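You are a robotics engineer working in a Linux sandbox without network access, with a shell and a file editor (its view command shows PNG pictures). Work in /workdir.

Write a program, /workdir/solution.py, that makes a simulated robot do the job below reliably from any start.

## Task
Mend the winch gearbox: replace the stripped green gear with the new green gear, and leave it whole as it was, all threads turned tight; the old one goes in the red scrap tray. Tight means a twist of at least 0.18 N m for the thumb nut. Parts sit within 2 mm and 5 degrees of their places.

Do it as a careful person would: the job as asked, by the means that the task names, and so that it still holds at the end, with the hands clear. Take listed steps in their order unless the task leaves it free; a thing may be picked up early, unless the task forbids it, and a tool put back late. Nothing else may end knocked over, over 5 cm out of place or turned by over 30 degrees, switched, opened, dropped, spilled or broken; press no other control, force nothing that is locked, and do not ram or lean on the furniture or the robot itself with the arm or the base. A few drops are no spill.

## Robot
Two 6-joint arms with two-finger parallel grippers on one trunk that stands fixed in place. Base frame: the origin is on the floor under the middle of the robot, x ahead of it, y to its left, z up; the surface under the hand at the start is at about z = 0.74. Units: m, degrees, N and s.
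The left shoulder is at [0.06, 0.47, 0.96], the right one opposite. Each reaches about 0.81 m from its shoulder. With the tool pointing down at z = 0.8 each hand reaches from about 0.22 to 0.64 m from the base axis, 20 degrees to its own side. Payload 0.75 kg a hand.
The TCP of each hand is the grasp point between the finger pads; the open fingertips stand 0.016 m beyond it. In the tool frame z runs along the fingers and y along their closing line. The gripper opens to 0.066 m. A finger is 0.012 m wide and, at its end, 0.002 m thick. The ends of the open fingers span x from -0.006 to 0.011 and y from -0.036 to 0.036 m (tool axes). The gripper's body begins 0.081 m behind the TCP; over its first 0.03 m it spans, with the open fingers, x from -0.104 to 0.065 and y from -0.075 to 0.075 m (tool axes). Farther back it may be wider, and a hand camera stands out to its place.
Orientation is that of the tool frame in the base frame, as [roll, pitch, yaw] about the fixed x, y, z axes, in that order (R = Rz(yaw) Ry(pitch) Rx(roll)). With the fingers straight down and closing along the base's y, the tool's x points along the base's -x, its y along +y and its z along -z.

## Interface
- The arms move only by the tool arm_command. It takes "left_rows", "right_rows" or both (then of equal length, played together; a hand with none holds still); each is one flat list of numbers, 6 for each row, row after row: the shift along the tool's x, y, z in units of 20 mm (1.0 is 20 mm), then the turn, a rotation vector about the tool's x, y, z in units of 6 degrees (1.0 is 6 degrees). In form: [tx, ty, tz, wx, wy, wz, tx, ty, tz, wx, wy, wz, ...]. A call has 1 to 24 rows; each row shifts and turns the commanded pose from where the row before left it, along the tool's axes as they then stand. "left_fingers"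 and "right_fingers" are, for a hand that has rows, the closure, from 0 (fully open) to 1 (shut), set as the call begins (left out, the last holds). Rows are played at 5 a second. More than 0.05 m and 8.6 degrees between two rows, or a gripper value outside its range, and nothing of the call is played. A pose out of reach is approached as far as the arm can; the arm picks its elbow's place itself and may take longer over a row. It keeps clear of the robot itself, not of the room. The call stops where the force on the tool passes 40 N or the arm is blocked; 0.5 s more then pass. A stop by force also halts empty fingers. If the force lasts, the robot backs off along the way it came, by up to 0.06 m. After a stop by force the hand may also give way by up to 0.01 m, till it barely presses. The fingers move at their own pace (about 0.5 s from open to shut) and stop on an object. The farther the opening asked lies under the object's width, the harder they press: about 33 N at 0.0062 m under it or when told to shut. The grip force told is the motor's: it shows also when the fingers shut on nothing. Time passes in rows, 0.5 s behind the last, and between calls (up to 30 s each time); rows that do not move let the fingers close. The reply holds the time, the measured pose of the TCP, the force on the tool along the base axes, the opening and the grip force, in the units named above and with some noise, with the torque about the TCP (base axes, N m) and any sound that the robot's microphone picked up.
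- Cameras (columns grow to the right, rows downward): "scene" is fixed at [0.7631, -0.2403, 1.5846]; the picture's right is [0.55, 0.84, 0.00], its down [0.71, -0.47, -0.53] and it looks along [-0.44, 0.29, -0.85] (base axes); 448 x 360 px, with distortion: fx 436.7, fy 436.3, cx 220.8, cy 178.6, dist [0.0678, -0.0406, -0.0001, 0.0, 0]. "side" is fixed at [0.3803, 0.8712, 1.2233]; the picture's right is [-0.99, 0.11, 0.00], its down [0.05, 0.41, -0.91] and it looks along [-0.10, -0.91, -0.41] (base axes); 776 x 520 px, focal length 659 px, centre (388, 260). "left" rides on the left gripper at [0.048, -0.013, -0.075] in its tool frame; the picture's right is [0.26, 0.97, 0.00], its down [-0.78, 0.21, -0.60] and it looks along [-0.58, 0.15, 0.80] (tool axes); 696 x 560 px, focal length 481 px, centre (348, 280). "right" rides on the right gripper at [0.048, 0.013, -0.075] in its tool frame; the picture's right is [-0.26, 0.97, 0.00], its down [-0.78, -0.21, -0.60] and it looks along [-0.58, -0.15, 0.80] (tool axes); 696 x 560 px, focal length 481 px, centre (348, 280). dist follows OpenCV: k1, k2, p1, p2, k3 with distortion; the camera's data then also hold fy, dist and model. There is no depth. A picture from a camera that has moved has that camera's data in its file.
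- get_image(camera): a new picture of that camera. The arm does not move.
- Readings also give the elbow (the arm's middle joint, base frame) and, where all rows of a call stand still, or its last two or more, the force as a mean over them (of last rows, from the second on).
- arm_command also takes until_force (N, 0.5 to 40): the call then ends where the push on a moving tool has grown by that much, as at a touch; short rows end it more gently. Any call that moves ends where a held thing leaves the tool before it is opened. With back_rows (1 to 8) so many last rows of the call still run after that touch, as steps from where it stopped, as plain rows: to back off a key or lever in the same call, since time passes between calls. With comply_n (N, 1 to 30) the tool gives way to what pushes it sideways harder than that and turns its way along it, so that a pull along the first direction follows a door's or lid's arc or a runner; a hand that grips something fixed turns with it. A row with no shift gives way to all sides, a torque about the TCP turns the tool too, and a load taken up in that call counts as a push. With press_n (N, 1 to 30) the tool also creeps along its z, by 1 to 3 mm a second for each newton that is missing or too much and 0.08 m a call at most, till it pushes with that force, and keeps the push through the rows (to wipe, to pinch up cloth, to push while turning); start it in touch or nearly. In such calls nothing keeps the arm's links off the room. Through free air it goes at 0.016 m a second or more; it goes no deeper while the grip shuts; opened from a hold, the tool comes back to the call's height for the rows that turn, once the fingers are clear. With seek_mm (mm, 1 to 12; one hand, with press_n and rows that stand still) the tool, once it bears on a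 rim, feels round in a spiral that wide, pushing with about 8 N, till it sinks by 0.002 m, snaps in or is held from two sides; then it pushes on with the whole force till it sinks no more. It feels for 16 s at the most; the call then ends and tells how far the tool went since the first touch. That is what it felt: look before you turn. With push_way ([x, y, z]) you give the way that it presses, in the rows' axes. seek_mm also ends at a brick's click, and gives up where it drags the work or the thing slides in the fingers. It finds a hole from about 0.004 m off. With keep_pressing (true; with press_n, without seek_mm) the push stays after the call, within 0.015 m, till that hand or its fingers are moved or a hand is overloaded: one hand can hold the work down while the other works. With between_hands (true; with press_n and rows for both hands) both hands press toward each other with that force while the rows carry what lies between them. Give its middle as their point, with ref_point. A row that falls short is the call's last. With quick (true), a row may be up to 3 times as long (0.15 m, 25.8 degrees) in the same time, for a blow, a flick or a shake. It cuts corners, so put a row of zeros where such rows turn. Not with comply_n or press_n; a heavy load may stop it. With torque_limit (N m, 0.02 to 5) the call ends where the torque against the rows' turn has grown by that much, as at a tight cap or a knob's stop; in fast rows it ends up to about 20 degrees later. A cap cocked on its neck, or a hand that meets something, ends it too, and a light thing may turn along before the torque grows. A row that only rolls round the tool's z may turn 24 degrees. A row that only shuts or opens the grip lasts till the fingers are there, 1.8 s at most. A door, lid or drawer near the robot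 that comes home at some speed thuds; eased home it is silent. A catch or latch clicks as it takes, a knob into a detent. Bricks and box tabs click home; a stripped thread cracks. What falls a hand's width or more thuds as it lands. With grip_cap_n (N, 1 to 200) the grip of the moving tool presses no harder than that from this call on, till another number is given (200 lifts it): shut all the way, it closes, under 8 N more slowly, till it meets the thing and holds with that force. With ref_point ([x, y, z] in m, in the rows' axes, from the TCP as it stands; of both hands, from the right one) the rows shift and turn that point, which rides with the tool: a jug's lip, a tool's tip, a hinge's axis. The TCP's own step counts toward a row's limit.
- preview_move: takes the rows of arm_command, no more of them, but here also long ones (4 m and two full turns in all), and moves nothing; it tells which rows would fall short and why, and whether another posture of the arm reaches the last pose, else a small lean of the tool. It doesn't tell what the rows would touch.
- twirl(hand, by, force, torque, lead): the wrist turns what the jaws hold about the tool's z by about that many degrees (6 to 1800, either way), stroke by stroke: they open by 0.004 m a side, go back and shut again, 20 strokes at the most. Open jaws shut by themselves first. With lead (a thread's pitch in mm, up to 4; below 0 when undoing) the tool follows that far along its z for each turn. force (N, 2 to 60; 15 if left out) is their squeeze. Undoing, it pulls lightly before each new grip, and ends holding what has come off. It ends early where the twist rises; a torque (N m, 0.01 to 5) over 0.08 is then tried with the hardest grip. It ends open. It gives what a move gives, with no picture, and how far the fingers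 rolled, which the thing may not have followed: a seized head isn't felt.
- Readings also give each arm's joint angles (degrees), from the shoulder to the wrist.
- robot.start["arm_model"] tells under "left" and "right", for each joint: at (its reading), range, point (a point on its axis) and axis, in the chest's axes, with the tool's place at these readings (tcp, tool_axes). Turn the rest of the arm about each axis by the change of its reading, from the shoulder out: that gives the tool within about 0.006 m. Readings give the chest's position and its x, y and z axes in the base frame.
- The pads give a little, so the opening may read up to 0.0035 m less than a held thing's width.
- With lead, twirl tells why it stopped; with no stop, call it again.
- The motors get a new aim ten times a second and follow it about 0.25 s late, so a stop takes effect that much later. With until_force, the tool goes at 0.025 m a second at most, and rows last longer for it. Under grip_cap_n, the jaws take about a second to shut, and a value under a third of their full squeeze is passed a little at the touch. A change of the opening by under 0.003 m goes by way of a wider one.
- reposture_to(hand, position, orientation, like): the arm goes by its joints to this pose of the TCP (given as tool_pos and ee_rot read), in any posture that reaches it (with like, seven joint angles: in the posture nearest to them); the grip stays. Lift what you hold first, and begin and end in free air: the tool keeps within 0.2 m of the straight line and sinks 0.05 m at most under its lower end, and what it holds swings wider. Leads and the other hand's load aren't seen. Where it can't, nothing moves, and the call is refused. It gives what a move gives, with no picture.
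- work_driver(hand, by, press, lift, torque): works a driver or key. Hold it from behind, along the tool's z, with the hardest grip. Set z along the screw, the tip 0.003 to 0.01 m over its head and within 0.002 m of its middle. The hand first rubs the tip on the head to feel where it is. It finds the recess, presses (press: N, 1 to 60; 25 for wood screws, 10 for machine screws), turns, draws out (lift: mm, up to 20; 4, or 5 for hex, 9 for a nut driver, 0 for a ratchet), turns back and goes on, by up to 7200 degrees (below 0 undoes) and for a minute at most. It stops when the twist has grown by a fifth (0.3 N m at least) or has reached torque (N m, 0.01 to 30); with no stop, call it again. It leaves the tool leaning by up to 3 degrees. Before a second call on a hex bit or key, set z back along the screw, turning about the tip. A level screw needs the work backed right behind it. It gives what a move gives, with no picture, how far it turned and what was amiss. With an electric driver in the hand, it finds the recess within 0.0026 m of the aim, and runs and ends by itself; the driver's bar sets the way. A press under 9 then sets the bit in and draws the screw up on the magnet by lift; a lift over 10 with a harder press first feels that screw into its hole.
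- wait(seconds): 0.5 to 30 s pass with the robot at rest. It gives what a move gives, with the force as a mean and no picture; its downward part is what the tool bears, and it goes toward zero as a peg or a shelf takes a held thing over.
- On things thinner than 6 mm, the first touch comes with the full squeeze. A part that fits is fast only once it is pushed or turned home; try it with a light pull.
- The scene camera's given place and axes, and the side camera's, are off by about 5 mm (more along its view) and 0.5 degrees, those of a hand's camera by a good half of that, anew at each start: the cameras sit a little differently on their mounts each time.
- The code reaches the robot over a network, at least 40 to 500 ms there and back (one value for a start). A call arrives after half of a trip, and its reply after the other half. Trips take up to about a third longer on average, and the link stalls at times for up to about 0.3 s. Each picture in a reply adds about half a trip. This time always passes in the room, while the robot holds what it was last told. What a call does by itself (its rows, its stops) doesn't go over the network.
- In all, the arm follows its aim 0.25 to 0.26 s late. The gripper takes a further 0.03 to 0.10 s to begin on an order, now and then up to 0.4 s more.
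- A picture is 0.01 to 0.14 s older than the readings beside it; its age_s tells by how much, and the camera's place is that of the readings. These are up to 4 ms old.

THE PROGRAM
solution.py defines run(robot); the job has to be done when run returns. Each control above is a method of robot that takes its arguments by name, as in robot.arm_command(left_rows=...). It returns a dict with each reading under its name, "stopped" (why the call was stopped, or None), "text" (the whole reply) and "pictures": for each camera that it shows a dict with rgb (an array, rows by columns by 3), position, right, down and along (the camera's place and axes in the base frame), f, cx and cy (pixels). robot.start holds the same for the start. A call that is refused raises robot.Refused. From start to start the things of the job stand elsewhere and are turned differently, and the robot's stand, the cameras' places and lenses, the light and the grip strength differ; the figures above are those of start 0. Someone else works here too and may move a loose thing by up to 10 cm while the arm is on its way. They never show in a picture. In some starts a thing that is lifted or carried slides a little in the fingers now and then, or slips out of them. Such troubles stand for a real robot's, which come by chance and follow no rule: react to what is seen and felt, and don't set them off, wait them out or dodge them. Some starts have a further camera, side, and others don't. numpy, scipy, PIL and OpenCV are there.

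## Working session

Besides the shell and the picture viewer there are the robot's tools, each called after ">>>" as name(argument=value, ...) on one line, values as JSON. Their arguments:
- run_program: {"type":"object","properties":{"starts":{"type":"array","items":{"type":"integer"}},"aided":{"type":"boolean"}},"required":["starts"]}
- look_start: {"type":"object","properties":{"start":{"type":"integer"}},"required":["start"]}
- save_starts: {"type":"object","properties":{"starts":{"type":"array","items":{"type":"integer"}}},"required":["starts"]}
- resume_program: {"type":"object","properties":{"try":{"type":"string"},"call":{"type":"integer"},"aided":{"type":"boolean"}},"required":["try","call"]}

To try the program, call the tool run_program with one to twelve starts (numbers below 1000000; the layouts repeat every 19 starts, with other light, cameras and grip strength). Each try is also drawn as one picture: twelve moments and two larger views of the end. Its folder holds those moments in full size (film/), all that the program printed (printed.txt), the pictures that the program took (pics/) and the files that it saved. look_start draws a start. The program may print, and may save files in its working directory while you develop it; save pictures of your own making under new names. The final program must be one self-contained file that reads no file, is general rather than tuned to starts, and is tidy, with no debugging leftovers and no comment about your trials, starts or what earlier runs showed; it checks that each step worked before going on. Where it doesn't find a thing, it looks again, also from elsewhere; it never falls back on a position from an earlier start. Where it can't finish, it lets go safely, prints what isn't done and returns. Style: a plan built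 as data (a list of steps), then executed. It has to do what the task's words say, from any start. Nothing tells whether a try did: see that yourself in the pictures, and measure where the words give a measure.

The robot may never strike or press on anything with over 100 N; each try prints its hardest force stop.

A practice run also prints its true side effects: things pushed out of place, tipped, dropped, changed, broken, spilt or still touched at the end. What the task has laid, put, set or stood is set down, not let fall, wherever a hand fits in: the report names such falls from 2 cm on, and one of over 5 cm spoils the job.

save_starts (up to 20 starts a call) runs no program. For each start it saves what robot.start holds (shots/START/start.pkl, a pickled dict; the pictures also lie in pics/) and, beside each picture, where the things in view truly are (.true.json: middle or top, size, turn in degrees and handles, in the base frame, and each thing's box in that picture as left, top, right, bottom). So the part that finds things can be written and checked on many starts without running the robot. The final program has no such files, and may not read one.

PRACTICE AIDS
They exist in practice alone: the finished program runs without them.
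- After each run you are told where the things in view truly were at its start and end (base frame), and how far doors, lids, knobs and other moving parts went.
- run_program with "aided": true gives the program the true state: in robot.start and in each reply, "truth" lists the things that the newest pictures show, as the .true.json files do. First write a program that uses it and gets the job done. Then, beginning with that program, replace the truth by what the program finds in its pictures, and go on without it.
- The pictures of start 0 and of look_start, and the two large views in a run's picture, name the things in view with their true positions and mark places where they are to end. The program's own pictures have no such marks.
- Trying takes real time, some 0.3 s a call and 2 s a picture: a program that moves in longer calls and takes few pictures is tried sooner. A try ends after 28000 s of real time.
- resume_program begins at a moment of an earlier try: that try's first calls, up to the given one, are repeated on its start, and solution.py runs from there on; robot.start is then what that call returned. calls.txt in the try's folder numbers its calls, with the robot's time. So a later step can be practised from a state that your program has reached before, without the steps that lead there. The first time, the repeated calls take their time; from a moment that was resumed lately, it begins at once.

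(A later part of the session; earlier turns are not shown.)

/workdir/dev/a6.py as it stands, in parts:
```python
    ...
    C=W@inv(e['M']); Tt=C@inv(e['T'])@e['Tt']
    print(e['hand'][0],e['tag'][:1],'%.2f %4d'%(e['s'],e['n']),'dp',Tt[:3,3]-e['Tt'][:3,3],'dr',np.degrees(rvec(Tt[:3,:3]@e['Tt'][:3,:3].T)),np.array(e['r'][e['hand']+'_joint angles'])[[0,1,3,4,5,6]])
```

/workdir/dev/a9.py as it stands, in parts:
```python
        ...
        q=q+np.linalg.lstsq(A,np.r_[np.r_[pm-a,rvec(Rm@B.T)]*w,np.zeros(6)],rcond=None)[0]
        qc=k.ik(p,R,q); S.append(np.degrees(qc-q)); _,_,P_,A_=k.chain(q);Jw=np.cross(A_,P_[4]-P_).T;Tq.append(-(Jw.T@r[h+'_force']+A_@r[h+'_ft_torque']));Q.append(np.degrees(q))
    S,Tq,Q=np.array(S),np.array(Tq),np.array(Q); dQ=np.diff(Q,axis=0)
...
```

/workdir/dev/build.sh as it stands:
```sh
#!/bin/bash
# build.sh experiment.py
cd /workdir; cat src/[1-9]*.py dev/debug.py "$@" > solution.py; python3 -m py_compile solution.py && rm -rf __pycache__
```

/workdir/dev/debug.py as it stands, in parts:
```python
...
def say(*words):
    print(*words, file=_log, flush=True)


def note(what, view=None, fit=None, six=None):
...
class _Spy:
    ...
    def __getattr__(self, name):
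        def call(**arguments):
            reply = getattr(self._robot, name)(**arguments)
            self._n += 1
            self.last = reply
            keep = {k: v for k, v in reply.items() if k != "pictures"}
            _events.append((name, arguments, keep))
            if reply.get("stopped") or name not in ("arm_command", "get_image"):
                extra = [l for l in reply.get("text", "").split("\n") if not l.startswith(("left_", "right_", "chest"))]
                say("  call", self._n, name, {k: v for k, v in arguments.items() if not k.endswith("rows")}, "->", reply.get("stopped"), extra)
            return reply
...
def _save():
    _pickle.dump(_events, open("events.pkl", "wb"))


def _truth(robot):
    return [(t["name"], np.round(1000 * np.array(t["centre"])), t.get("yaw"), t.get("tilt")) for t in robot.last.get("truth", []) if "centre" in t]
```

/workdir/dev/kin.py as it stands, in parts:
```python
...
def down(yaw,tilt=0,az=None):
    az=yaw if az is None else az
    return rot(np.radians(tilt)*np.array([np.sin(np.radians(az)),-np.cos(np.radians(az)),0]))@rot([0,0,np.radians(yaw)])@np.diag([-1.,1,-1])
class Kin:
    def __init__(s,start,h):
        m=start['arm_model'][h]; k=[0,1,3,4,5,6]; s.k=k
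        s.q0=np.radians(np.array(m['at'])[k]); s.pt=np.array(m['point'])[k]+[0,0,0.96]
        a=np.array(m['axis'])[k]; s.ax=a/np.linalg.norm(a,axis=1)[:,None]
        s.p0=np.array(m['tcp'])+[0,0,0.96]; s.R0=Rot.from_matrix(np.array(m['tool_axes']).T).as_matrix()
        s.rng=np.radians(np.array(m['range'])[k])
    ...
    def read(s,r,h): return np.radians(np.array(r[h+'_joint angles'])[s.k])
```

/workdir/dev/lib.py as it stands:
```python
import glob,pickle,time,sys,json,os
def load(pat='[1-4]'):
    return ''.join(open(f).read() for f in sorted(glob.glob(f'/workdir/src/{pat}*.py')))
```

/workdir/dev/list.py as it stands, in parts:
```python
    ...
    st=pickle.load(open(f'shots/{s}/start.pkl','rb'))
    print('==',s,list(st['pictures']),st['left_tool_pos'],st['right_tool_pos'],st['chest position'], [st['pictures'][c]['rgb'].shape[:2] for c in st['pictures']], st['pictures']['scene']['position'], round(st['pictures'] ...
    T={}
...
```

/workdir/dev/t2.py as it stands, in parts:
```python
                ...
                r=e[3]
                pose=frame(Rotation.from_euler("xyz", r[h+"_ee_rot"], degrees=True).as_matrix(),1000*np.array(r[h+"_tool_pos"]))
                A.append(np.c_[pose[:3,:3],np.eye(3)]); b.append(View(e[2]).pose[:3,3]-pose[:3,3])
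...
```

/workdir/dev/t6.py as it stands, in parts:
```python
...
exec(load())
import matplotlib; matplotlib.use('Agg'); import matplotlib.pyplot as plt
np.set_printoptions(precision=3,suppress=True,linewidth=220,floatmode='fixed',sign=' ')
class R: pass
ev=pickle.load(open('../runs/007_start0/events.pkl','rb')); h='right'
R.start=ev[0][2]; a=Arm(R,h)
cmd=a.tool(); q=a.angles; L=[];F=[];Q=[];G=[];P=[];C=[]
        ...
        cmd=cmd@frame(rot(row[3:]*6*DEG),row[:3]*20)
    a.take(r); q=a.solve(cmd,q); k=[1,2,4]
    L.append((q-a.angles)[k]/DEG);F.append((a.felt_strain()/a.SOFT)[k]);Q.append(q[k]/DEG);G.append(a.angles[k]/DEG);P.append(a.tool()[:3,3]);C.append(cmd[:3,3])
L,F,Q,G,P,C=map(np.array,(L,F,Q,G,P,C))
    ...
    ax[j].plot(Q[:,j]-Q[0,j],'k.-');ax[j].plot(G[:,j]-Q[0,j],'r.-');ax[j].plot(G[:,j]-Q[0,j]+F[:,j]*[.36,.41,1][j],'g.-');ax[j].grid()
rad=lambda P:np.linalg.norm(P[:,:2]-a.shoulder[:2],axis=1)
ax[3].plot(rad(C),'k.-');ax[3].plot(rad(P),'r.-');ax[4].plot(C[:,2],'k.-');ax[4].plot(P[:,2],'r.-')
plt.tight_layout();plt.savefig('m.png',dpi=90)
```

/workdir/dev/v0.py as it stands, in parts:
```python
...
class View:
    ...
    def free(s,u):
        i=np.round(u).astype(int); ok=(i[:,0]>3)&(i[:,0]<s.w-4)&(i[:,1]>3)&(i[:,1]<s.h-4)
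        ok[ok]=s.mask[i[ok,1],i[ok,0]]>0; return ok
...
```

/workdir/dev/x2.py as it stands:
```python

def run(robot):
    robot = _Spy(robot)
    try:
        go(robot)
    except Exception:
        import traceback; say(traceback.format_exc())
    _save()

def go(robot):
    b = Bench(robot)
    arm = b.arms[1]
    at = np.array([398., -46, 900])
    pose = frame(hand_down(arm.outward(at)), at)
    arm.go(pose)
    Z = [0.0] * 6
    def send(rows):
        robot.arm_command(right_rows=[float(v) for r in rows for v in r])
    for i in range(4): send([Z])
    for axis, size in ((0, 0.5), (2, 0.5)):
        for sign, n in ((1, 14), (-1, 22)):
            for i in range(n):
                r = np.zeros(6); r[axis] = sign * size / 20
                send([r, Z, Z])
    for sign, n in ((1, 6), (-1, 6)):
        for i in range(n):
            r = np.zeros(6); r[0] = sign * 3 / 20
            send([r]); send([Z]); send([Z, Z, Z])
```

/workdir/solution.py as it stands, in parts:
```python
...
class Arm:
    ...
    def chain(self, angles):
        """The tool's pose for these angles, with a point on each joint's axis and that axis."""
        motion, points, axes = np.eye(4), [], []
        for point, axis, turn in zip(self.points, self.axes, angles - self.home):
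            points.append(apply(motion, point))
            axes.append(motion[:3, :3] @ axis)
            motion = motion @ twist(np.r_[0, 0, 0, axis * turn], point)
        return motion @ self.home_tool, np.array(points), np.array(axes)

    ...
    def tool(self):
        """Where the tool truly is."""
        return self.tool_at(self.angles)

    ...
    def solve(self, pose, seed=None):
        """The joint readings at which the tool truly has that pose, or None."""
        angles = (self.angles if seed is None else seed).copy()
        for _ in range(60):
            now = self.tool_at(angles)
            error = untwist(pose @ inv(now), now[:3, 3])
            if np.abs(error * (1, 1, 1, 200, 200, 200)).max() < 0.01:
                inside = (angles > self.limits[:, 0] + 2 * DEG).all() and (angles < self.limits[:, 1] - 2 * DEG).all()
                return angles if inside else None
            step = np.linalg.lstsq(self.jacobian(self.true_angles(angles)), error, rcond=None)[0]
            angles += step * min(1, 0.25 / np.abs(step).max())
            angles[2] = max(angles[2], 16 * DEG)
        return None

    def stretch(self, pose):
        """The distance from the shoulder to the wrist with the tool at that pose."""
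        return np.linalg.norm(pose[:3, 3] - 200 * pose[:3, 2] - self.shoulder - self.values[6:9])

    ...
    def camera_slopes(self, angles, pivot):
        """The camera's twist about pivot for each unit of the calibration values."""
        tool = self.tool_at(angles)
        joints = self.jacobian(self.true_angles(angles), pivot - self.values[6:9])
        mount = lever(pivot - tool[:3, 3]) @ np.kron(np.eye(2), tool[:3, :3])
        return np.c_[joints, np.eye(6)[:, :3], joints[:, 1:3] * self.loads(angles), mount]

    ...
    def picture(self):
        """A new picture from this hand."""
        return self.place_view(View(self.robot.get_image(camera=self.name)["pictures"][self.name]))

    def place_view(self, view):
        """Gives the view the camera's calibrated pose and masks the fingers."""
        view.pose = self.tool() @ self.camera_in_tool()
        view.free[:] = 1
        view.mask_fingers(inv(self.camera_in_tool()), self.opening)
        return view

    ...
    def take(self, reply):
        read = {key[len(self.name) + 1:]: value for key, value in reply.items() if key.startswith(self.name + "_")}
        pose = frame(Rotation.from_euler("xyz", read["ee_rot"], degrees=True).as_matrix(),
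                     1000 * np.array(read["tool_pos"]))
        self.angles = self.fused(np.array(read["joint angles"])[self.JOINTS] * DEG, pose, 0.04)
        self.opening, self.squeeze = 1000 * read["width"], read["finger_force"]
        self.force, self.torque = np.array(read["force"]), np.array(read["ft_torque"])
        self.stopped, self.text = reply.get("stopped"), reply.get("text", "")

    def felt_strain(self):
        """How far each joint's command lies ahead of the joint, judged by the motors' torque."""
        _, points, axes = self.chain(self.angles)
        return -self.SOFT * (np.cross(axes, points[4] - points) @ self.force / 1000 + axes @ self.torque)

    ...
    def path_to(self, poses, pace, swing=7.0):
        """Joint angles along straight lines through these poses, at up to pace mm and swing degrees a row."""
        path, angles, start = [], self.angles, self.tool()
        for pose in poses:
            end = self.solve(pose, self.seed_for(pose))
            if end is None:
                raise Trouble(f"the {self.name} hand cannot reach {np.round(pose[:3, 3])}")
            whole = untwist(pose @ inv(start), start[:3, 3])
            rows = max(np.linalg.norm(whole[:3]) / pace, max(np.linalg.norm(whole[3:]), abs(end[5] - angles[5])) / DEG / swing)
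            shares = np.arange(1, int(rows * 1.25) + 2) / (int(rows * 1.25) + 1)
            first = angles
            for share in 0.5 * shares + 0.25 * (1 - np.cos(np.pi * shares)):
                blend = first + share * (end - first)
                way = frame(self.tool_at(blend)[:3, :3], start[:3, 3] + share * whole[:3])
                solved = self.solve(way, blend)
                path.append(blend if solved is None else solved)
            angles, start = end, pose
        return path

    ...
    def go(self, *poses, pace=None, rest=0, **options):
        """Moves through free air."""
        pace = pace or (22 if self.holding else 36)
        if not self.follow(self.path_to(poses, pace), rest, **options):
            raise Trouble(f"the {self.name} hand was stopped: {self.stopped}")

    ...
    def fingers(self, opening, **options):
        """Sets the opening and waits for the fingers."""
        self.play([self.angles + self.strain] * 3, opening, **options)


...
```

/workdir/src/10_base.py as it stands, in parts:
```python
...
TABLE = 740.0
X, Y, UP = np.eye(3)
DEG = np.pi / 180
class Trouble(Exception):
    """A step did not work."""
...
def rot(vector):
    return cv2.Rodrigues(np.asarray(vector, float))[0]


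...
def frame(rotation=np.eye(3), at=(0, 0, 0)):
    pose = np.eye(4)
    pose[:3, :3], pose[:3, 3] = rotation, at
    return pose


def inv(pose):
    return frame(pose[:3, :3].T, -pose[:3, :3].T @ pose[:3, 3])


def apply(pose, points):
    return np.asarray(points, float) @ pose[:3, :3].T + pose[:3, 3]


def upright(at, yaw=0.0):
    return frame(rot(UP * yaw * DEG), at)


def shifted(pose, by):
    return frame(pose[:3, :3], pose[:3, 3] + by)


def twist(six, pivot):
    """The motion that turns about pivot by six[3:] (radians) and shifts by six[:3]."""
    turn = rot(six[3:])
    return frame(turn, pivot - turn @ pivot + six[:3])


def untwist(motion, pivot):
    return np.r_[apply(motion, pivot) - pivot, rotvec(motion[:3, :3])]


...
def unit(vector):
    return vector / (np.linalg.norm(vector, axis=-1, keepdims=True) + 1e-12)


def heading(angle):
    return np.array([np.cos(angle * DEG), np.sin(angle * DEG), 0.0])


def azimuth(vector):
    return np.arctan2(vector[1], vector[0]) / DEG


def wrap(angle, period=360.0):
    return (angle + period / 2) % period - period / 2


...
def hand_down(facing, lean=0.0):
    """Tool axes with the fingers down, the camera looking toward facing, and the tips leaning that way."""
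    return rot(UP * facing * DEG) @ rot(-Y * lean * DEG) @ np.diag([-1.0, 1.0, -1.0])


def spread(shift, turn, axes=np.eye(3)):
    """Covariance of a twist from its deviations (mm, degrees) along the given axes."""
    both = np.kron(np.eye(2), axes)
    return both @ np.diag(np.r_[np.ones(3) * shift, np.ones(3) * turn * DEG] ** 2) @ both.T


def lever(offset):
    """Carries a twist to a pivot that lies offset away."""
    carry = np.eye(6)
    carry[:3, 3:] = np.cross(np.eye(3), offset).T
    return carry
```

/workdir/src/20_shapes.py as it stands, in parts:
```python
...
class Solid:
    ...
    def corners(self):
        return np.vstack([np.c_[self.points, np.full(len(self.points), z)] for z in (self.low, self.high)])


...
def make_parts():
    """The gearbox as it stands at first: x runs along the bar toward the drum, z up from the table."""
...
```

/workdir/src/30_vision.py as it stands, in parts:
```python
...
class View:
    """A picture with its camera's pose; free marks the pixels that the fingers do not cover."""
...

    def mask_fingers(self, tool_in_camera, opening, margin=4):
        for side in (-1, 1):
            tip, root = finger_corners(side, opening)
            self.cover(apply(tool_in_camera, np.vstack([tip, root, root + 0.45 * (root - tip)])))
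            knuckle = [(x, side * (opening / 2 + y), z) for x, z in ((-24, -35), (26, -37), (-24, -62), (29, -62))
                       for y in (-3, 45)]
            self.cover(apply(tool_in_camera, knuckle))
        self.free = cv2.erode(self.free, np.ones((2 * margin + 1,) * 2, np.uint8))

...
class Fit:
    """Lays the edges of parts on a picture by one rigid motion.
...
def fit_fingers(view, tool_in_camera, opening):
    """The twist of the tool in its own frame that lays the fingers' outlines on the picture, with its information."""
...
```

```bash
cd /workdir/dev; cat > plot.py <<'E'
import cv2,numpy as np
def plot(panels,name='/workdir/dev/m.png',W=1400,H=230):
    ims=[]
    for title,series in panels:
        im=np.full((H,W,3),255,np.uint8); allv=np.concatenate([np.asarray(s,float) for s in series]); lo,hi=np.nanmin(allv),np.nanmax(allv); n=max(len(s) for s in series)
        f=lambda i,v:(int(60+i*(W-70)/max(n-1,1)),int(H-12-(v-lo)/(hi-lo+1e-9)*(H-24)))
        for v in np.linspace(lo,hi,5):
            cv2.line(im,f(0,v),f(n-1,v),(225,225,225)); cv2.putText(im,'%.2f'%v,(0,f(0,v)[1]+4),0,0.4,(0,0,0))
        for i in range(0,n,10): cv2.line(im,f(i,lo),f(i,hi),(225,225,225)); cv2.putText(im,str(i),(f(i,lo)[0],H-2),0,0.35,(0,0,0))
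        for s,c in zip(series,[(0,0,0),(0,0,255),(0,160,0),(255,0,0),(200,0,200)]):
            pts=np.array([f(i,v) for i,v in enumerate(s) if np.isfinite(v)]); cv2.polylines(im,[pts],False,c,1,cv2.LINE_AA)
            for p in pts: cv2.circle(im,tuple(map(int,p)),2,c,-1)
        cv2.putText(im,title,(70,16),0,0.55,(120,0,0)); ims.append(im)
    cv2.imwrite(name,np.vstack(ims))
E
python3 - <<'E'
s=open('/workdir/dev/t6.py').read()
s=s.replace("import matplotlib; matplotlib.use('Agg'); import matplotlib.pyplot as plt","from plot import plot")
s=s[:s.index("fig,ax")]+'''
rad=lambda P:np.linalg.norm(P[:,:2]-a.shoulder[:2],axis=1)
plot([(n+' cmd(black) got(red) got+felt(green)',[Q[:80,j]-Q[0,j],G[:80,j]-Q[0,j],G[:80,j]-Q[0,j]+F[:80,j]*[.36,.41,1][j]]) for j,n in enumerate(['j2','j3','j5'])]+[('radial',[rad(C)[:80],rad(P)[:80]]),('z',[C[:80,2],P[:80,2]])])
'''
open('/workdir/dev/t6.py','w').write(s)
E
python3 t6.py
```

```text
[[ 2.928  0.932  0.625  0.917]
 [-0.090  1.328  0.202 -0.755]
 [ 0.081  0.040  0.760  0.361]] [ 0.351  0.332  0.086] [ 1.730  0.624  0.210]
```

View /workdir/dev/m.png

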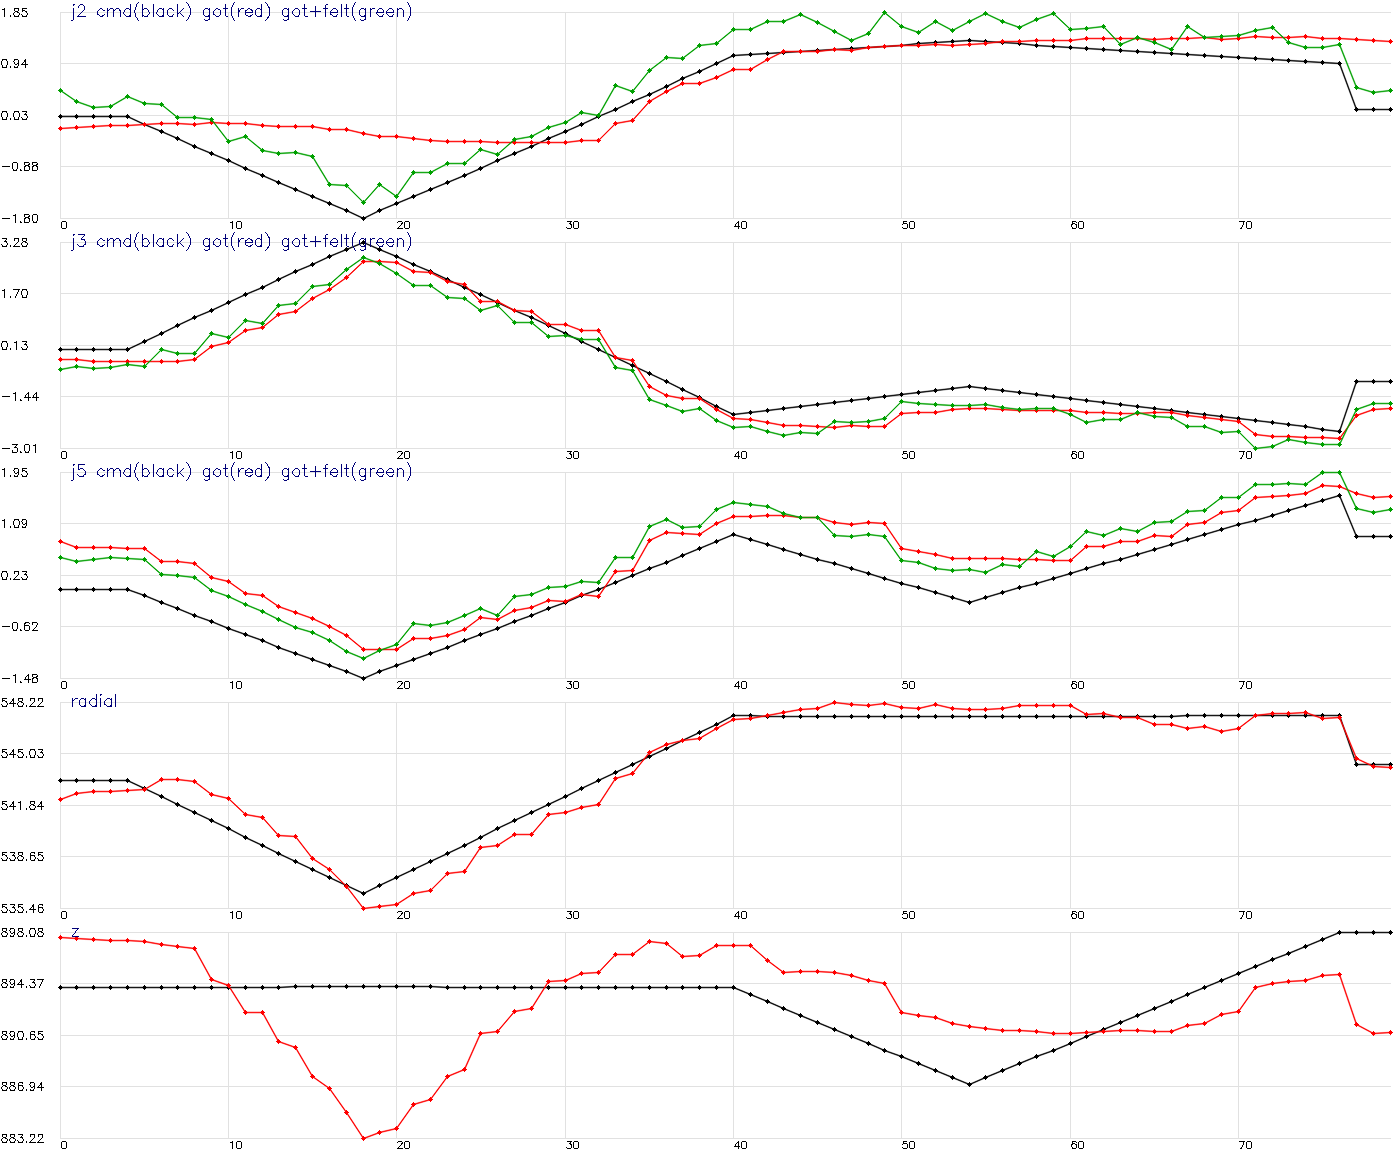

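```bash
cd /workdir; python3 - <<'E'
s=open('dev/x2.py').read()
s=s[:s.index("    for i in range(4): send")]+'''    W = np.array([0, 0, 0, 0, 0, 1.5 / 6])
    for i in range(2): send([Z])
    for i in range(2): send([W, -2 * W, W])
    for axis, size in ((0, 0.5), (2, 0.5)):
        for sign, n in ((1, 14), (-1, 22)):
            for i in range(n):
                r = np.zeros(6); r[axis] = sign * size / 20
                send([r, W, -2 * W, W])
    for wiggle in (0, 1):
      for axis in (4, 3):
        for sign, n in ((1, 6), (-1, 10), (1, 4)):
            for i in range(n):
                r = np.zeros(6); r[axis] = sign * 0.1 / 6
                r[:3] = np.cross(r[3:] * 6 * DEG, [0, 0, 200]) / 20
                send([r, W, -2 * W, W] if wiggle else [r, Z])
'''
open('dev/x2.py','w').write(s)
E
dev/build.sh dev/x2.py
```

```text
(no output)
```

>>> run_program(starts=[0], aided=true)

```text
start 0: the program ran to its end; ended at 224 s after 157 calls; force stops 0; side effects: none; picture: runs/008_start0/film.png
truly, at the start (base frame, m): gearbox case middle [0.437, 0.046, 0.786], turned -113.0 degrees; orange gear middle [0.444, 0.063, 0.795], turned -113.0 degrees; green gear middle [0.413, 0.346, 0.764], turned -134.0 degrees; blue drum gear middle [0.416, -0.004, 0.804], turned -113.0 degrees; bridge bar middle [0.437, 0.046, 0.822], turned -113.0 degrees; thumb nut middle [0.475, 0.138, 0.832], turned -113.0 degrees; thumb nut middle [0.398, -0.046, 0.832], turned -113.0 degrees; stripped green gear middle [0.432, 0.028, 0.8], turned -113.0 degrees; winch scrap top [0.438, -0.162, 0.744], turned -102.0 degrees; red scrap tray middle [0.438, -0.162, 0.755], turned -102.0 degrees; peg board middle [0.446, 0.295, 0.752], turned -75.0 degrees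; model wheel middle [0.644, -0.05, 0.755], turned -58.0 degrees; nine-hole beam middle [0.61, -0.21, 0.745], turned -28.0 degrees; wheels tray middle [0.67, -0.05, 0.76], turned -90.0 degrees; thirty-six-tooth gear middle [0.63, 0.111, 0.747], turned -78.0 degrees; twenty-four-tooth gear middle [0.63, 0.17, 0.747], turned -50.0 degrees
truly, at the end (base frame, m): gearbox case middle [0.437, 0.046, 0.786], turned -113.0 degrees; orange gear middle [0.444, 0.063, 0.795], turned -113.0 degrees; green gear middle [0.413, 0.346, 0.764], turned -134.0 degrees; blue drum gear middle [0.416, -0.004, 0.804], turned -113.0 degrees; bridge bar middle [0.437, 0.046, 0.822], turned -113.0 degrees; thumb nut middle [0.475, 0.138, 0.832], turned -113.0 degrees; thumb nut middle [0.398, -0.046, 0.832], turned -113.0 degrees; stripped green gear middle [0.432, 0.028, 0.8], turned -113.0 degrees; winch scrap top [0.438, -0.162, 0.744], turned -102.0 degrees; red scrap tray middle [0.438, -0.162, 0.755], turned -102.0 degrees; model wheel middle [0.644, -0.05, 0.755], turned -58.0 degrees; wheels tray middle [0.67, -0.05, 0.76], turned -90.0 degrees; nine-hole beam middle [0.61, -0.21, 0.745], turned -28.0 degrees; thirty-six-tooth gear middle [0.63, 0.111, 0.747], turned -78.0 degrees; model wheel middle [0.696, 0.01, 0.755], turned -52.0 degrees; model wheel middle [0.696, -0.11, 0.755], turned -62.0 degrees
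```

```bash
cd /workdir/dev; sed -i 's/007_start0/008_start0/; s/\[:80,/[:,/g; s/\[:80\]//g; s/k=\[1,2,4\]/k=[1,2,4,3]/; s/\[.36,.41,1\]/[.36,.41,1,1.5]/; s/\[.j2.,.j3.,.j5.\]/["j2","j3","j5","j4"]/' t6.py; python3 t6.py
```

```text
[[ 2.706  0.546 -1.023 -0.761  0.290]
 [ 0.270  2.027  2.163 -0.335 -0.277]
 [-0.019 -0.178 -0.173 -0.022  0.038]
 [-0.059 -0.060 -0.083  0.145  0.055]] [ 0.414  0.411  0.178  0.041] [ 0.995  0.556  0.181  0.048]
```

View /workdir/dev/m.png

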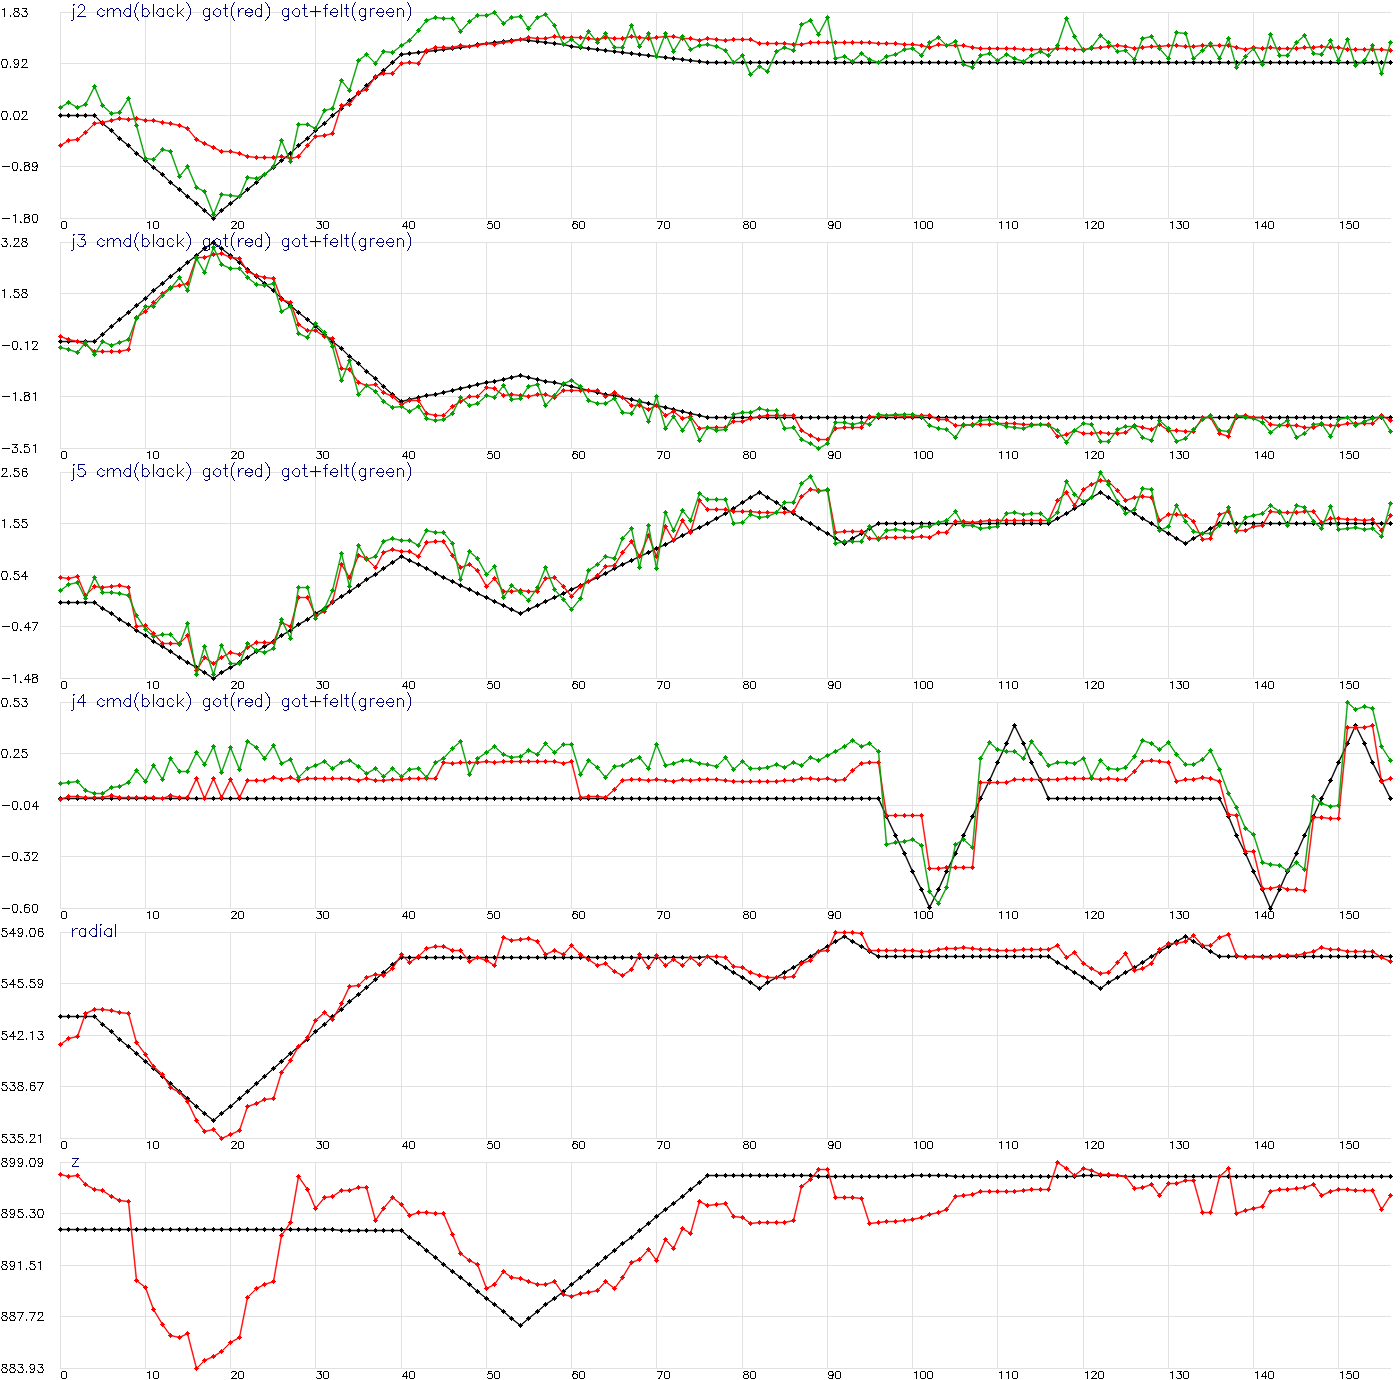

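```bash
cd /workdir; cat > src/40_arm.py <<'E'

# ---------------------------------------------------------------- arms

TIPS = np.array([0.0, 0.0, 16.0])


class Arm:
    """One arm: its calibrated kinematics, and moves that allow for the joints' friction."""
    JOINTS = [0, 1, 3, 4, 5, 6]
    SOFT = np.array([0.36, 0.36, 0.41, 1.5, 0.8, 4.5]) * DEG      # give for each N m
    REACH = 597.0                                                 # from shoulder to wrist, the elbow still bent
    # Calibration: joint offsets, base shift, sag of shoulder and elbow, twist of the camera's mount.
    PRIOR = np.r_[np.array([1.5, 1.0, 1.0, 3.0, 2.0, 3.0]) * DEG, 4, 4, 4, 0.6 * DEG, 0.6 * DEG,
                  3, 3, 3, np.full(3, 0.3 * DEG)]

    def __init__(self, robot, name, values):
        self.robot, self.name, self.values = robot, name, values
        start = robot.start
        model = start["arm_model"][name]
        chest = np.round(1000 * np.asarray(start["chest position"]))
        self.home = np.array(model["at"])[self.JOINTS] * DEG
        self.limits = np.array(model["range"])[self.JOINTS] * DEG
        self.points = 1000 * np.array(model["point"])[self.JOINTS] + chest
        self.axes = unit(np.array(model["axis"])[self.JOINTS])
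        self.home_tool = frame(Rotation.from_matrix(np.array(model["tool_axes"]).T).as_matrix(),
                               1000 * np.array(model["tcp"]) + chest)
        self.shoulder = self.points[1]
        self.side = np.sign(self.shoulder[1])
        self.mount = inv(self.home_tool) @ View(start["pictures"][name]).pose
        self.nudge = np.zeros(3)
        self.holding = None
        # How far a joint's command must lead it before it moves backward and forward.
        self.band = np.array([[-0.15, -1.05, -0.32, -0.09, -0.14, -0.13], [0.15, 0.55, 0.26, 0.09, 0.14, 0.13]]) * DEG
        self.take(start)
        self.lead = self.felt_lead()

    # ---- kinematics

    def chain(self, angles):
        """The tool's pose for these angles, with a point on each joint's axis and that axis."""
        motion, points, axes = np.eye(4), [], []
        for point, axis, turn in zip(self.points, self.axes, angles - self.home):
            points.append(apply(motion, point))
            axes.append(motion[:3, :3] @ axis)
            motion = motion @ twist(np.r_[0, 0, 0, axis * turn], point)
        return motion @ self.home_tool, np.array(points), np.array(axes)

    def jacobian(self, angles, at=None):
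        pose, points, axes = self.chain(angles)
        return np.vstack([np.cross(axes, (pose[:3, 3] if at is None else at) - points).T, axes.T])

    def loads(self, angles):
        """How far the whole arm's and the forearm's weight hang out, against their usual share."""
        upper, fore = np.sin(angles[1] + 0.2), np.sin(angles[1] + angles[2])
        return np.array([0.6 * upper + 0.4 * fore, fore]) - (0.8, 1.0)

    def true_angles(self, angles):
        return angles + self.values[:6] + np.r_[0, self.values[9:11] * self.loads(angles), 0, 0, 0]

    def tool_at(self, angles):
        return shifted(self.chain(self.true_angles(angles))[0], self.values[6:9] + self.nudge)

    def tool(self):
        """Where the tool truly is."""
        return self.tool_at(self.angles)

    def slopes_at(self, angles, point):
        """The twist about a point for each radian of the joints."""
        return self.jacobian(self.true_angles(angles), point - self.values[6:9])

    def camera_in_tool(self):
        return twist(self.values[11:], np.zeros(3)) @ self.mount

    def camera(self):
        return self.tool() @ self.camera_in_tool()

    def camera_slopes(self, pivot):
        """The camera's twist about pivot for each unit of the calibration values."""
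        tool, joints = self.tool(), self.slopes_at(self.angles, pivot)
        mount = lever(pivot - tool[:3, 3]) @ np.kron(np.eye(2), tool[:3, :3])
        return np.c_[joints, np.eye(6)[:, :3], joints[:, 1:3] * self.loads(self.angles), mount]

    def solve(self, pose, seed=None):
        """The joint readings at which the tool truly has that pose, or None."""
        angles = (self.seed_for(pose) if seed is None else seed).copy()
        for _ in range(60):
            now = self.tool_at(angles)
            error = untwist(pose @ inv(now), now[:3, 3])
            if np.abs(error * (1, 1, 1, 200, 200, 200)).max() < 0.01:
                inside = (angles > self.limits[:, 0] + 2 * DEG).all() and (angles < self.limits[:, 1] - 2 * DEG).all()
                return angles if inside else None
            step = np.linalg.lstsq(self.jacobian(self.true_angles(angles)), error, rcond=None)[0]
            angles += step * min(1, 0.25 / np.abs(step).max())
            angles[2] = max(angles[2], 16 * DEG)
        return None

    def seed_for(self, pose):
        outward = self.outward(pose[:3, 3] - 200 * pose[:3, 2])
        roll = wrap(azimuth(np.cross(pose[:3, 1], UP)) - outward)
        return np.array([-self.side * outward, 25, 80, 0, 70, self.side * roll]) * DEG

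    def stretch(self, pose):
        """The distance from the shoulder to the wrist with the tool at that pose."""
        return np.linalg.norm(pose[:3, 3] - 200 * pose[:3, 2] - self.shoulder - self.values[6:9])

    def outward(self, point):
        return azimuth(point - self.shoulder)

    def distance(self, point):
        return np.linalg.norm((point - self.shoulder)[:2])

    # ---- readings and pictures

    def take(self, reply):
        """Reads a reply; the rounded joint angles are refined by the tool's pose."""
        read = {key[len(self.name) + 1:]: value for key, value in reply.items() if key.startswith(self.name + "_")}
        pose = frame(Rotation.from_euler("xyz", read["ee_rot"], degrees=True).as_matrix(),
                     1000 * np.array(read["tool_pos"]))
        angles = np.array(read["joint angles"])[self.JOINTS] * DEG
        now, weights = self.chain(angles)[0], 1 / np.repeat([0.1, 0.04 * DEG], 3)
        rows = np.vstack([self.jacobian(angles) * weights[:, None], np.eye(6) / (0.035 * DEG)])
        error = np.r_[untwist(pose @ inv(now), now[:3, 3]) * weights, np.zeros(6)]
        self.angles = angles + np.linalg.lstsq(rows, error, rcond=None)[0]
        self.opening, self.squeeze = 1000 * read["width"], read["finger_force"]
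        self.force, self.torque = np.array(read["force"]), np.array(read["ft_torque"])
        self.stopped = reply.get("stopped")

    def felt_lead(self):
        """How far each joint's command lies ahead of the joint, judged by the motors' torque."""
        _, points, axes = self.chain(self.angles)
        return -self.SOFT * (np.cross(axes, points[4] - points) @ self.force / 1000 + axes @ self.torque)

    def picture(self):
        """A new picture from this hand."""
        return self.place_view(View(self.robot.get_image(camera=self.name)["pictures"][self.name]))

    def place_view(self, view):
        """Gives the view the camera's calibrated pose and masks the fingers."""
        view.pose = self.camera()
        view.free[:] = 1
        view.mask_fingers(inv(self.camera_in_tool()), self.opening)
        return view

    # ---- moves

    def play(self, commands, opening=None, **options):
        """Sends joint commands as rows; tells whether all were played."""
        commands = [self.angles + self.lead] + list(commands)
        poses = [self.chain(command)[0] for command in commands]
        rows = []
        for a, b in zip(poses, poses[1:]):
            whole = untwist(inv(a) @ b, np.zeros(3))
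            roll_only = np.abs(whole[:5] * (1, 1, 1, 200, 200)).max() < 0.05
            if roll_only:
                whole[:5] = 0
            turn = np.linalg.norm(whole[3:]) / DEG / (23.5 if roll_only else 8.4)
            pieces = int(max(np.linalg.norm(whole[:3]) / 48, turn)) + 1
            rows += [np.r_[rot(-whole[3:] * piece / pieces) @ whole[:3] / 20, whole[3:] / DEG / 6] / pieces
                     for piece in range(pieces)]
        if opening is not None:
            options[self.name + "_fingers"] = float(np.clip(1 - opening / 66, 0, 1))
        for first in range(0, len(rows), 24):
            flat = [float(value) for row in rows[first:first + 24] for value in row]
            self.take(self.robot.arm_command(**{self.name + "_rows": flat}, **options))
            if self.stopped:
                self.lead = self.felt_lead()
                return False
        self.lead = commands[-1] - self.angles
        self.lead += (self.felt_lead() - self.lead) * (0.05, 0.15, 0.1, 0.1, 0.1, 0.3)
        return True

    def follow(self, path, rest=0, push=None, **options):
        """Takes the joints through these angles, leading each by its friction; push is a force that the hand adds."""
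        commands, lead, last = [], np.clip(self.lead, *self.band), self.angles
        extra = 0 if push is None else self.SOFT * (push @ self.jacobian(path[-1])[:3]) / 1000
        for angles in path:
            step = angles - last
            way = np.sign(step) * (np.abs(step) > 0.012 * DEG)
            wanted = np.where(way, np.where(way > 0, self.band[1], self.band[0]), lead)
            if not commands and np.abs(wanted - self.lead).max() > 0.4 * DEG and push is None:
                commands.append(last + wanted)
            commands.append(angles + wanted + extra)
            lead, last = wanted, angles
        done = self.play(commands + commands[-1:] * rest, **options)
        if done and push is None and len(path) > 2:
            steady = np.flatnonzero((path[-1] - path[-3]) * way > 0.8 * DEG)
            sides = (way[steady] > 0).astype(int)
            self.band[sides, steady] += 0.25 * np.clip(self.lead[steady] - self.band[sides, steady], -0.4 * DEG, 0.4 * DEG)
        return done

    def path_to(self, poses, pace, swing=7.0):
        """Joint angles along straight lines through these poses, at up to pace mm and swing degrees a row."""
        path, angles, start = [], self.angles, self.tool()
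        for pose in poses:
            end = self.solve(pose)
            if end is None:
                raise Trouble(f"the {self.name} hand cannot reach {np.round(pose[:3, 3])}")
            whole = untwist(pose @ inv(start), start[:3, 3])
            turn = max(np.linalg.norm(whole[3:]), abs(end[5] - angles[5])) / DEG
            rows = int(1.25 * max(np.linalg.norm(whole[:3]) / pace, turn / swing)) + 1
            shares = np.arange(1, rows + 1) / rows
            for share in 0.5 * shares + 0.25 * (1 - np.cos(np.pi * shares)):
                blend = angles + share * (end - angles)
                solved = self.solve(frame(self.tool_at(blend)[:3, :3], start[:3, 3] + share * whole[:3]), blend)
                path.append(blend if solved is None else solved)
            angles, start = end, pose
        return path

    def go(self, *poses, pace=None, rest=1, **options):
        """Moves through free air."""
        if not self.follow(self.path_to(poses, pace or (22 if self.holding else 36)), rest, **options):
            raise Trouble(f"the {self.name} hand was stopped: {self.stopped}")

    def miss(self, pose, point=TIPS):
        """How far a point of the tool is from where that pose would have it."""
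        return apply(pose, point) - apply(self.tool(), point)

    def aim(self, pose, point=TIPS, within=0.8, height=1.5, tries=4):
        """Corrects what a move left over: sideways by the wrist, whose friction is small."""
        for _ in range(tries):
            miss = self.miss(pose, point)
            if np.linalg.norm(miss[:2]) < within and abs(miss[2]) < height:
                return
            slopes = self.slopes_at(self.angles, apply(self.tool(), point))[:3]
            joints = [3, 4] if abs(miss[2]) < height else [2, 3, 4]
            step = np.zeros(6)
            step[joints] = np.linalg.lstsq(slopes[:, joints], miss, rcond=None)[0]
            tilted = (self.tool_at(self.angles + step) @ inv(pose))[2, 2] < np.cos(1.2 * DEG)
            self.follow([self.solve(pose, self.angles) if tilted else self.angles + step], rest=1)

    def roll(self, by, speed=23.0, rest=0, **options):
        """Rolls the hand about its own axis."""
        rows, sign = int(abs(by) / speed) + 1, np.sign(self.chain(self.angles)[2][5] @ self.chain(self.angles)[0][:3, 2])
        commands = [self.angles + self.lead + np.eye(6)[5] * sign * by * DEG * (row + 1) / rows for row in range(rows)]
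        return self.play(commands + commands[-1:] * rest, **options)

    def fingers(self, opening, **options):
        """Sets the opening and waits for the fingers."""
        self.play([self.angles + self.lead], opening, **options)
E
cat > src/50_bench.py <<'E'

# ---------------------------------------------------------------- the bench: what is where

class Bench:
    """Knows where the arms and the parts are, and looks to keep that up to date.

    One Kalman filter holds both arms' calibration and the place (x, y, yaw) of the gearbox, which stands loose.
    """
    CARRY = TABLE + 112.0             # height of the lowest point of the hand and its load on the way
    SCATTER = spread(0.3, 0.14)       # what the calibration leaves unexplained

    def __init__(self, robot):
        self.robot = robot
        self.state = np.zeros(37)
        self.covariance = np.diag(np.r_[Arm.PRIOR, Arm.PRIOR, 0, 0, 0] ** 2)
        self.slots = {"left": slice(0, 17), "right": slice(17, 34)}
        self.arms = [Arm(robot, name, self.state[slot]) for name, slot in self.slots.items()]
        self.parts = make_parts()

    @property
    def box(self):
        return upright((*self.state[34:36], TABLE), self.state[36] / DEG)

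    def doubt_box(self, shift, turn):
        self.covariance[34:, 34:] += np.diag([shift, shift, turn * DEG]) ** 2

    def update(self, mismatch, noise):
        """Iterated Kalman update; mismatch() gives measured minus expected, and its slopes by the state."""
        before = self.state.copy()
        for _ in range(3):
            error, slopes = mismatch()
            gain = self.covariance @ slopes.T @ np.linalg.inv(slopes @ self.covariance @ slopes.T + noise)
            self.state[:] = before + gain @ (error + slopes @ (self.state - before))
        kept = np.eye(37) - gain @ slopes
        self.covariance = kept @ self.covariance @ kept.T + gain @ noise @ gain.T

    def learn_mount(self, arm, view):
        """Finds how the camera sits on the gripper from the fingers' outlines."""
        six, information, share = fit_fingers(view, inv(arm.mount), arm.opening)
        if share > 0.45:
            noise = np.linalg.inv(information + np.diag([0.01] * 3 + [100] * 3)) + spread(0.15, 0.05)
            self.update(lambda: (-six - arm.values[11:], np.eye(37)[self.slots[arm.name]][11:]), 3 * noise)

    def seat(self, part):
        return self.box @ frame(at=part.seat)

    def pose_of(self, part):
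        if part.hand:
            return part.hand.tool() @ part.in_hand
        return self.seat(part) if part.mounted else part.pose

    def in_camera(self, view, parts):
        return [(part, inv(view.pose) @ self.pose_of(part)) for part in parts if self.pose_of(part) is not None]

    def sight_slopes(self, arm, pivot):
        """The camera's twist against the gearbox for each unit of the state."""
        slopes = np.zeros((6, 37))
        slopes[:, self.slots[arm.name]] = arm.camera_slopes(pivot)
        slopes[:, 34:] = -lever(pivot - self.box[:3, 3])[:, [0, 1, 5]]
        return slopes

    def sight(self, arm, view, without=()):
        """Fits the gearbox in a hand's picture and updates the filter; tells whether it was seen well."""
        fixed = [part for part in self.parts.values() if part.mounted and not part.hand and part not in without]
        others = [part for part in self.parts.values() if part.hand is arm or part in without]
        along = np.clip(apply(inv(self.box), arm.tool()[:3, 3])[0], -100, 100)
        pivot, axes = apply(self.box, (along, 0, 80)), np.kron(np.eye(2), view.pose[:3, :3])
        slopes = self.sight_slopes(arm, pivot)
        doubt = axes.T @ (slopes @ self.covariance @ slopes.T + 4 * self.SCATTER) @ axes
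        fit = Fit(view, self.in_camera(view, fixed), self.in_camera(view, others), apply(inv(view.pose), pivot), doubt)
        fit.run()
        note("sight", view, fit, untwist(view.pose @ inv(fit.motion) @ inv(view.pose), pivot))
        if fit.score < 0.36 or fit.count < 120:
            return False
        seen = inv(self.box) @ view.pose @ inv(fit.motion)
        noise = np.linalg.inv(axes @ fit.information @ axes.T / 4 + 1e-6 * np.eye(6)) + self.SCATTER

        def mismatch():
            return untwist(self.box @ seen @ inv(arm.camera()), pivot), self.sight_slopes(arm, pivot)

        arm.nudge = np.zeros(3)
        self.update(mismatch, noise)
        arm.nudge = (self.SCATTER @ np.linalg.solve(noise, mismatch()[0]))[:3]
        arm.place_view(view)
        return True

    def measure(self, view, part, guess, shift, turn, teeth=True):
        """Fits one part near a guess of its pose; gives the pose and the fit."""
        pose = inv(view.pose) @ guess
        others = self.in_camera(view, [other for other in self.parts.values() if other is not part])
        pivot = apply(pose, UP * part.height / 2)
        fit = Fit(view, [(part, pose)], others, pivot, spread(shift, turn, pose[:3, :3])).run(teeth=teeth)
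        found = view.pose @ fit.motion @ pose
        note("measure " + part.name, view, fit, untwist(found @ inv(guess), apply(guess, UP * part.height / 2)))
        return found, fit

    # ---- getting about

    def park(self, arm):
        spot = arm.shoulder + (220, -arm.side * 110, 60)
        if np.linalg.norm(arm.tool()[:3, 3] - spot) > 30:
            self.travel(arm, frame(hand_down(0), spot), alone=False)

    def lowest(self, arm, pose):
        points = [apply(pose, TIPS)]
        if arm.holding:
            points += [apply(pose @ arm.holding.in_hand, solid.corners()) for solid in arm.holding.solids]
        return np.vstack(points)[:, 2].min()

    def travel(self, arm, pose, alone=True, **options):
        """Takes the hand to a pose: up, across and down."""
        if alone:
            for other in self.arms:
                if other is not arm:
                    self.park(other)
        now = arm.tool()
        way = []
        if np.linalg.norm((pose - now)[:2, 3]) > 12:
            way = [shifted(end, UP * (self.CARRY - self.lowest(arm, end))) for end in (now, pose)
                   if self.lowest(arm, end) < self.CARRY - 3]
        arm.go(*way, pose, **options)

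    def within_reach(self, arm, at, facing, lean=0.0):
        """A pose with the fingers down at that point, leaning outward no more than it must."""
        axis = np.cross(heading(arm.outward(at)), UP)
        for extra in range(0, 46, 2):
            pose = frame(rot(axis * extra * DEG) @ hand_down(facing, lean), at)
            if arm.stretch(pose) < arm.REACH - 8:
                return pose
        raise Trouble(f"{np.round(at)} is out of the {arm.name} hand's reach")

    def lookout(self, arm, point, distance, turn=0.0, lean=0.0):
        """A pose from which the camera sees that point just beyond the fingertips."""
        facing = arm.outward(point) + turn
        way = hand_down(facing, lean) @ unit(np.array([-0.54, 0.14 * arm.side, 0.83]))
        at = point - distance * way - hand_down(facing, lean) @ arm.mount[:3, 3]
        return self.within_reach(arm, at, facing, lean)

    def get_to_know(self, arm):
        """Calibrates an arm by looking at the gearbox from several sides."""
        for along, distance, turn, lean in ((0, 230, 0, 0), (-50, 190, 60, 12), (50, 190, -60, 12), (0, 170, 0, 0)):
            self.travel(arm, self.lookout(arm, apply(self.box, (along, 0, 70)), distance, turn, lean))
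            view = arm.picture()
            self.learn_mount(arm, view)
            self.sight(arm, arm.place_view(view))
E
cat > dev/common.py <<'E'

def run(robot):
    robot = _Spy(robot)
    try:
        go(robot)
    except Exception:
        import traceback; say(traceback.format_exc())
    _save()

def state(arm, tag):
    t = arm.tool()
    say(tag, "call", arm.robot._n, "tips", apply(t, TIPS), "ax", t[:2, 2] / DEG, "open %.1f sq %.1f" % (arm.opening, arm.squeeze), "F", arm.force, "T", arm.torque, "roll %.1f" % (arm.angles[5] / DEG), "lead", arm.lead / DEG)

def begin(robot):
    b = Bench(robot)
    c = {t["name"]: t for t in robot.start["truth"]}["gearbox case"]
    b.state[34:] = (1000 * c["centre"][0], 1000 * c["centre"][1], c["yaw"] * DEG)
    b.doubt_box(0.3, 0.3)
    for a in b.arms:
        b.learn_mount(a, View(robot.start["pictures"][a.name]))
    return b

def tr(robot, *words):
    say("    truth", [(n, *[int(v) for v in c], y, t) for n, c, y, t in _truth(robot) if any(w in n for w in words)])
E
cat > dev/x1.py <<'E'

def go(robot):
    b = begin(robot)
    nut = b.parts["drum-end nut"]
    arm = b.arms[1]
    b.get_to_know(arm)
    top = apply(b.seat(nut), UP * nut.height)
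    def grasp(roll):
        top = apply(b.seat(nut), UP * nut.height)
        return frame(hand_down(arm.outward(top) + roll), top + UP * (16 - 7.5))
    b.travel(arm, shifted(grasp(-140), UP * 30)); state(arm, "hover")
    arm.fingers(40)
    v = arm.picture(); b.sight(arm, v)
    arm.go(grasp(-140), pace=12); say("miss", arm.miss(grasp(-140)))
    for k in range(8):
        arm.aim(grasp(-140)); say("miss", arm.miss(grasp(-140))); state(arm, "at nut")
        arm.fingers(0); state(arm, "shut")
        if k == 0:
            for i in range(8):
                arm.roll(-1.0, rest=2); state(arm, "  break")
            arm.roll(-280)
        else:
            arm.roll(-288)
        state(arm, "turned")
        arm.fingers(38); state(arm, "open")
        arm.roll(288); state(arm, "back")
        v = arm.picture(); b.doubt_box(0.5, 0.3); b.sight(arm, v, [nut])
        pose, fit = b.measure(v, nut, b.seat(nut), (0.3, 0.3, 2), 0.5)
        say("nut", apply(inv(b.box), pose[:3, 3]), b.state[34:36], b.state[36] / DEG); tr(robot, "nut", "case")
        nut.seat[2] = pose[2, 3] - TABLE
    arm.aim(grasp(-140)); arm.fingers(0)
    arm.go(shifted(arm.tool(), UP * 25), pace=5)
    state(arm, "lifted")
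    v = arm.picture(); tr(robot, "nut", "case")
    say(arm.band / DEG)
E
dev/build.sh dev/common.py dev/x1.py
```

```text
(no output)
```

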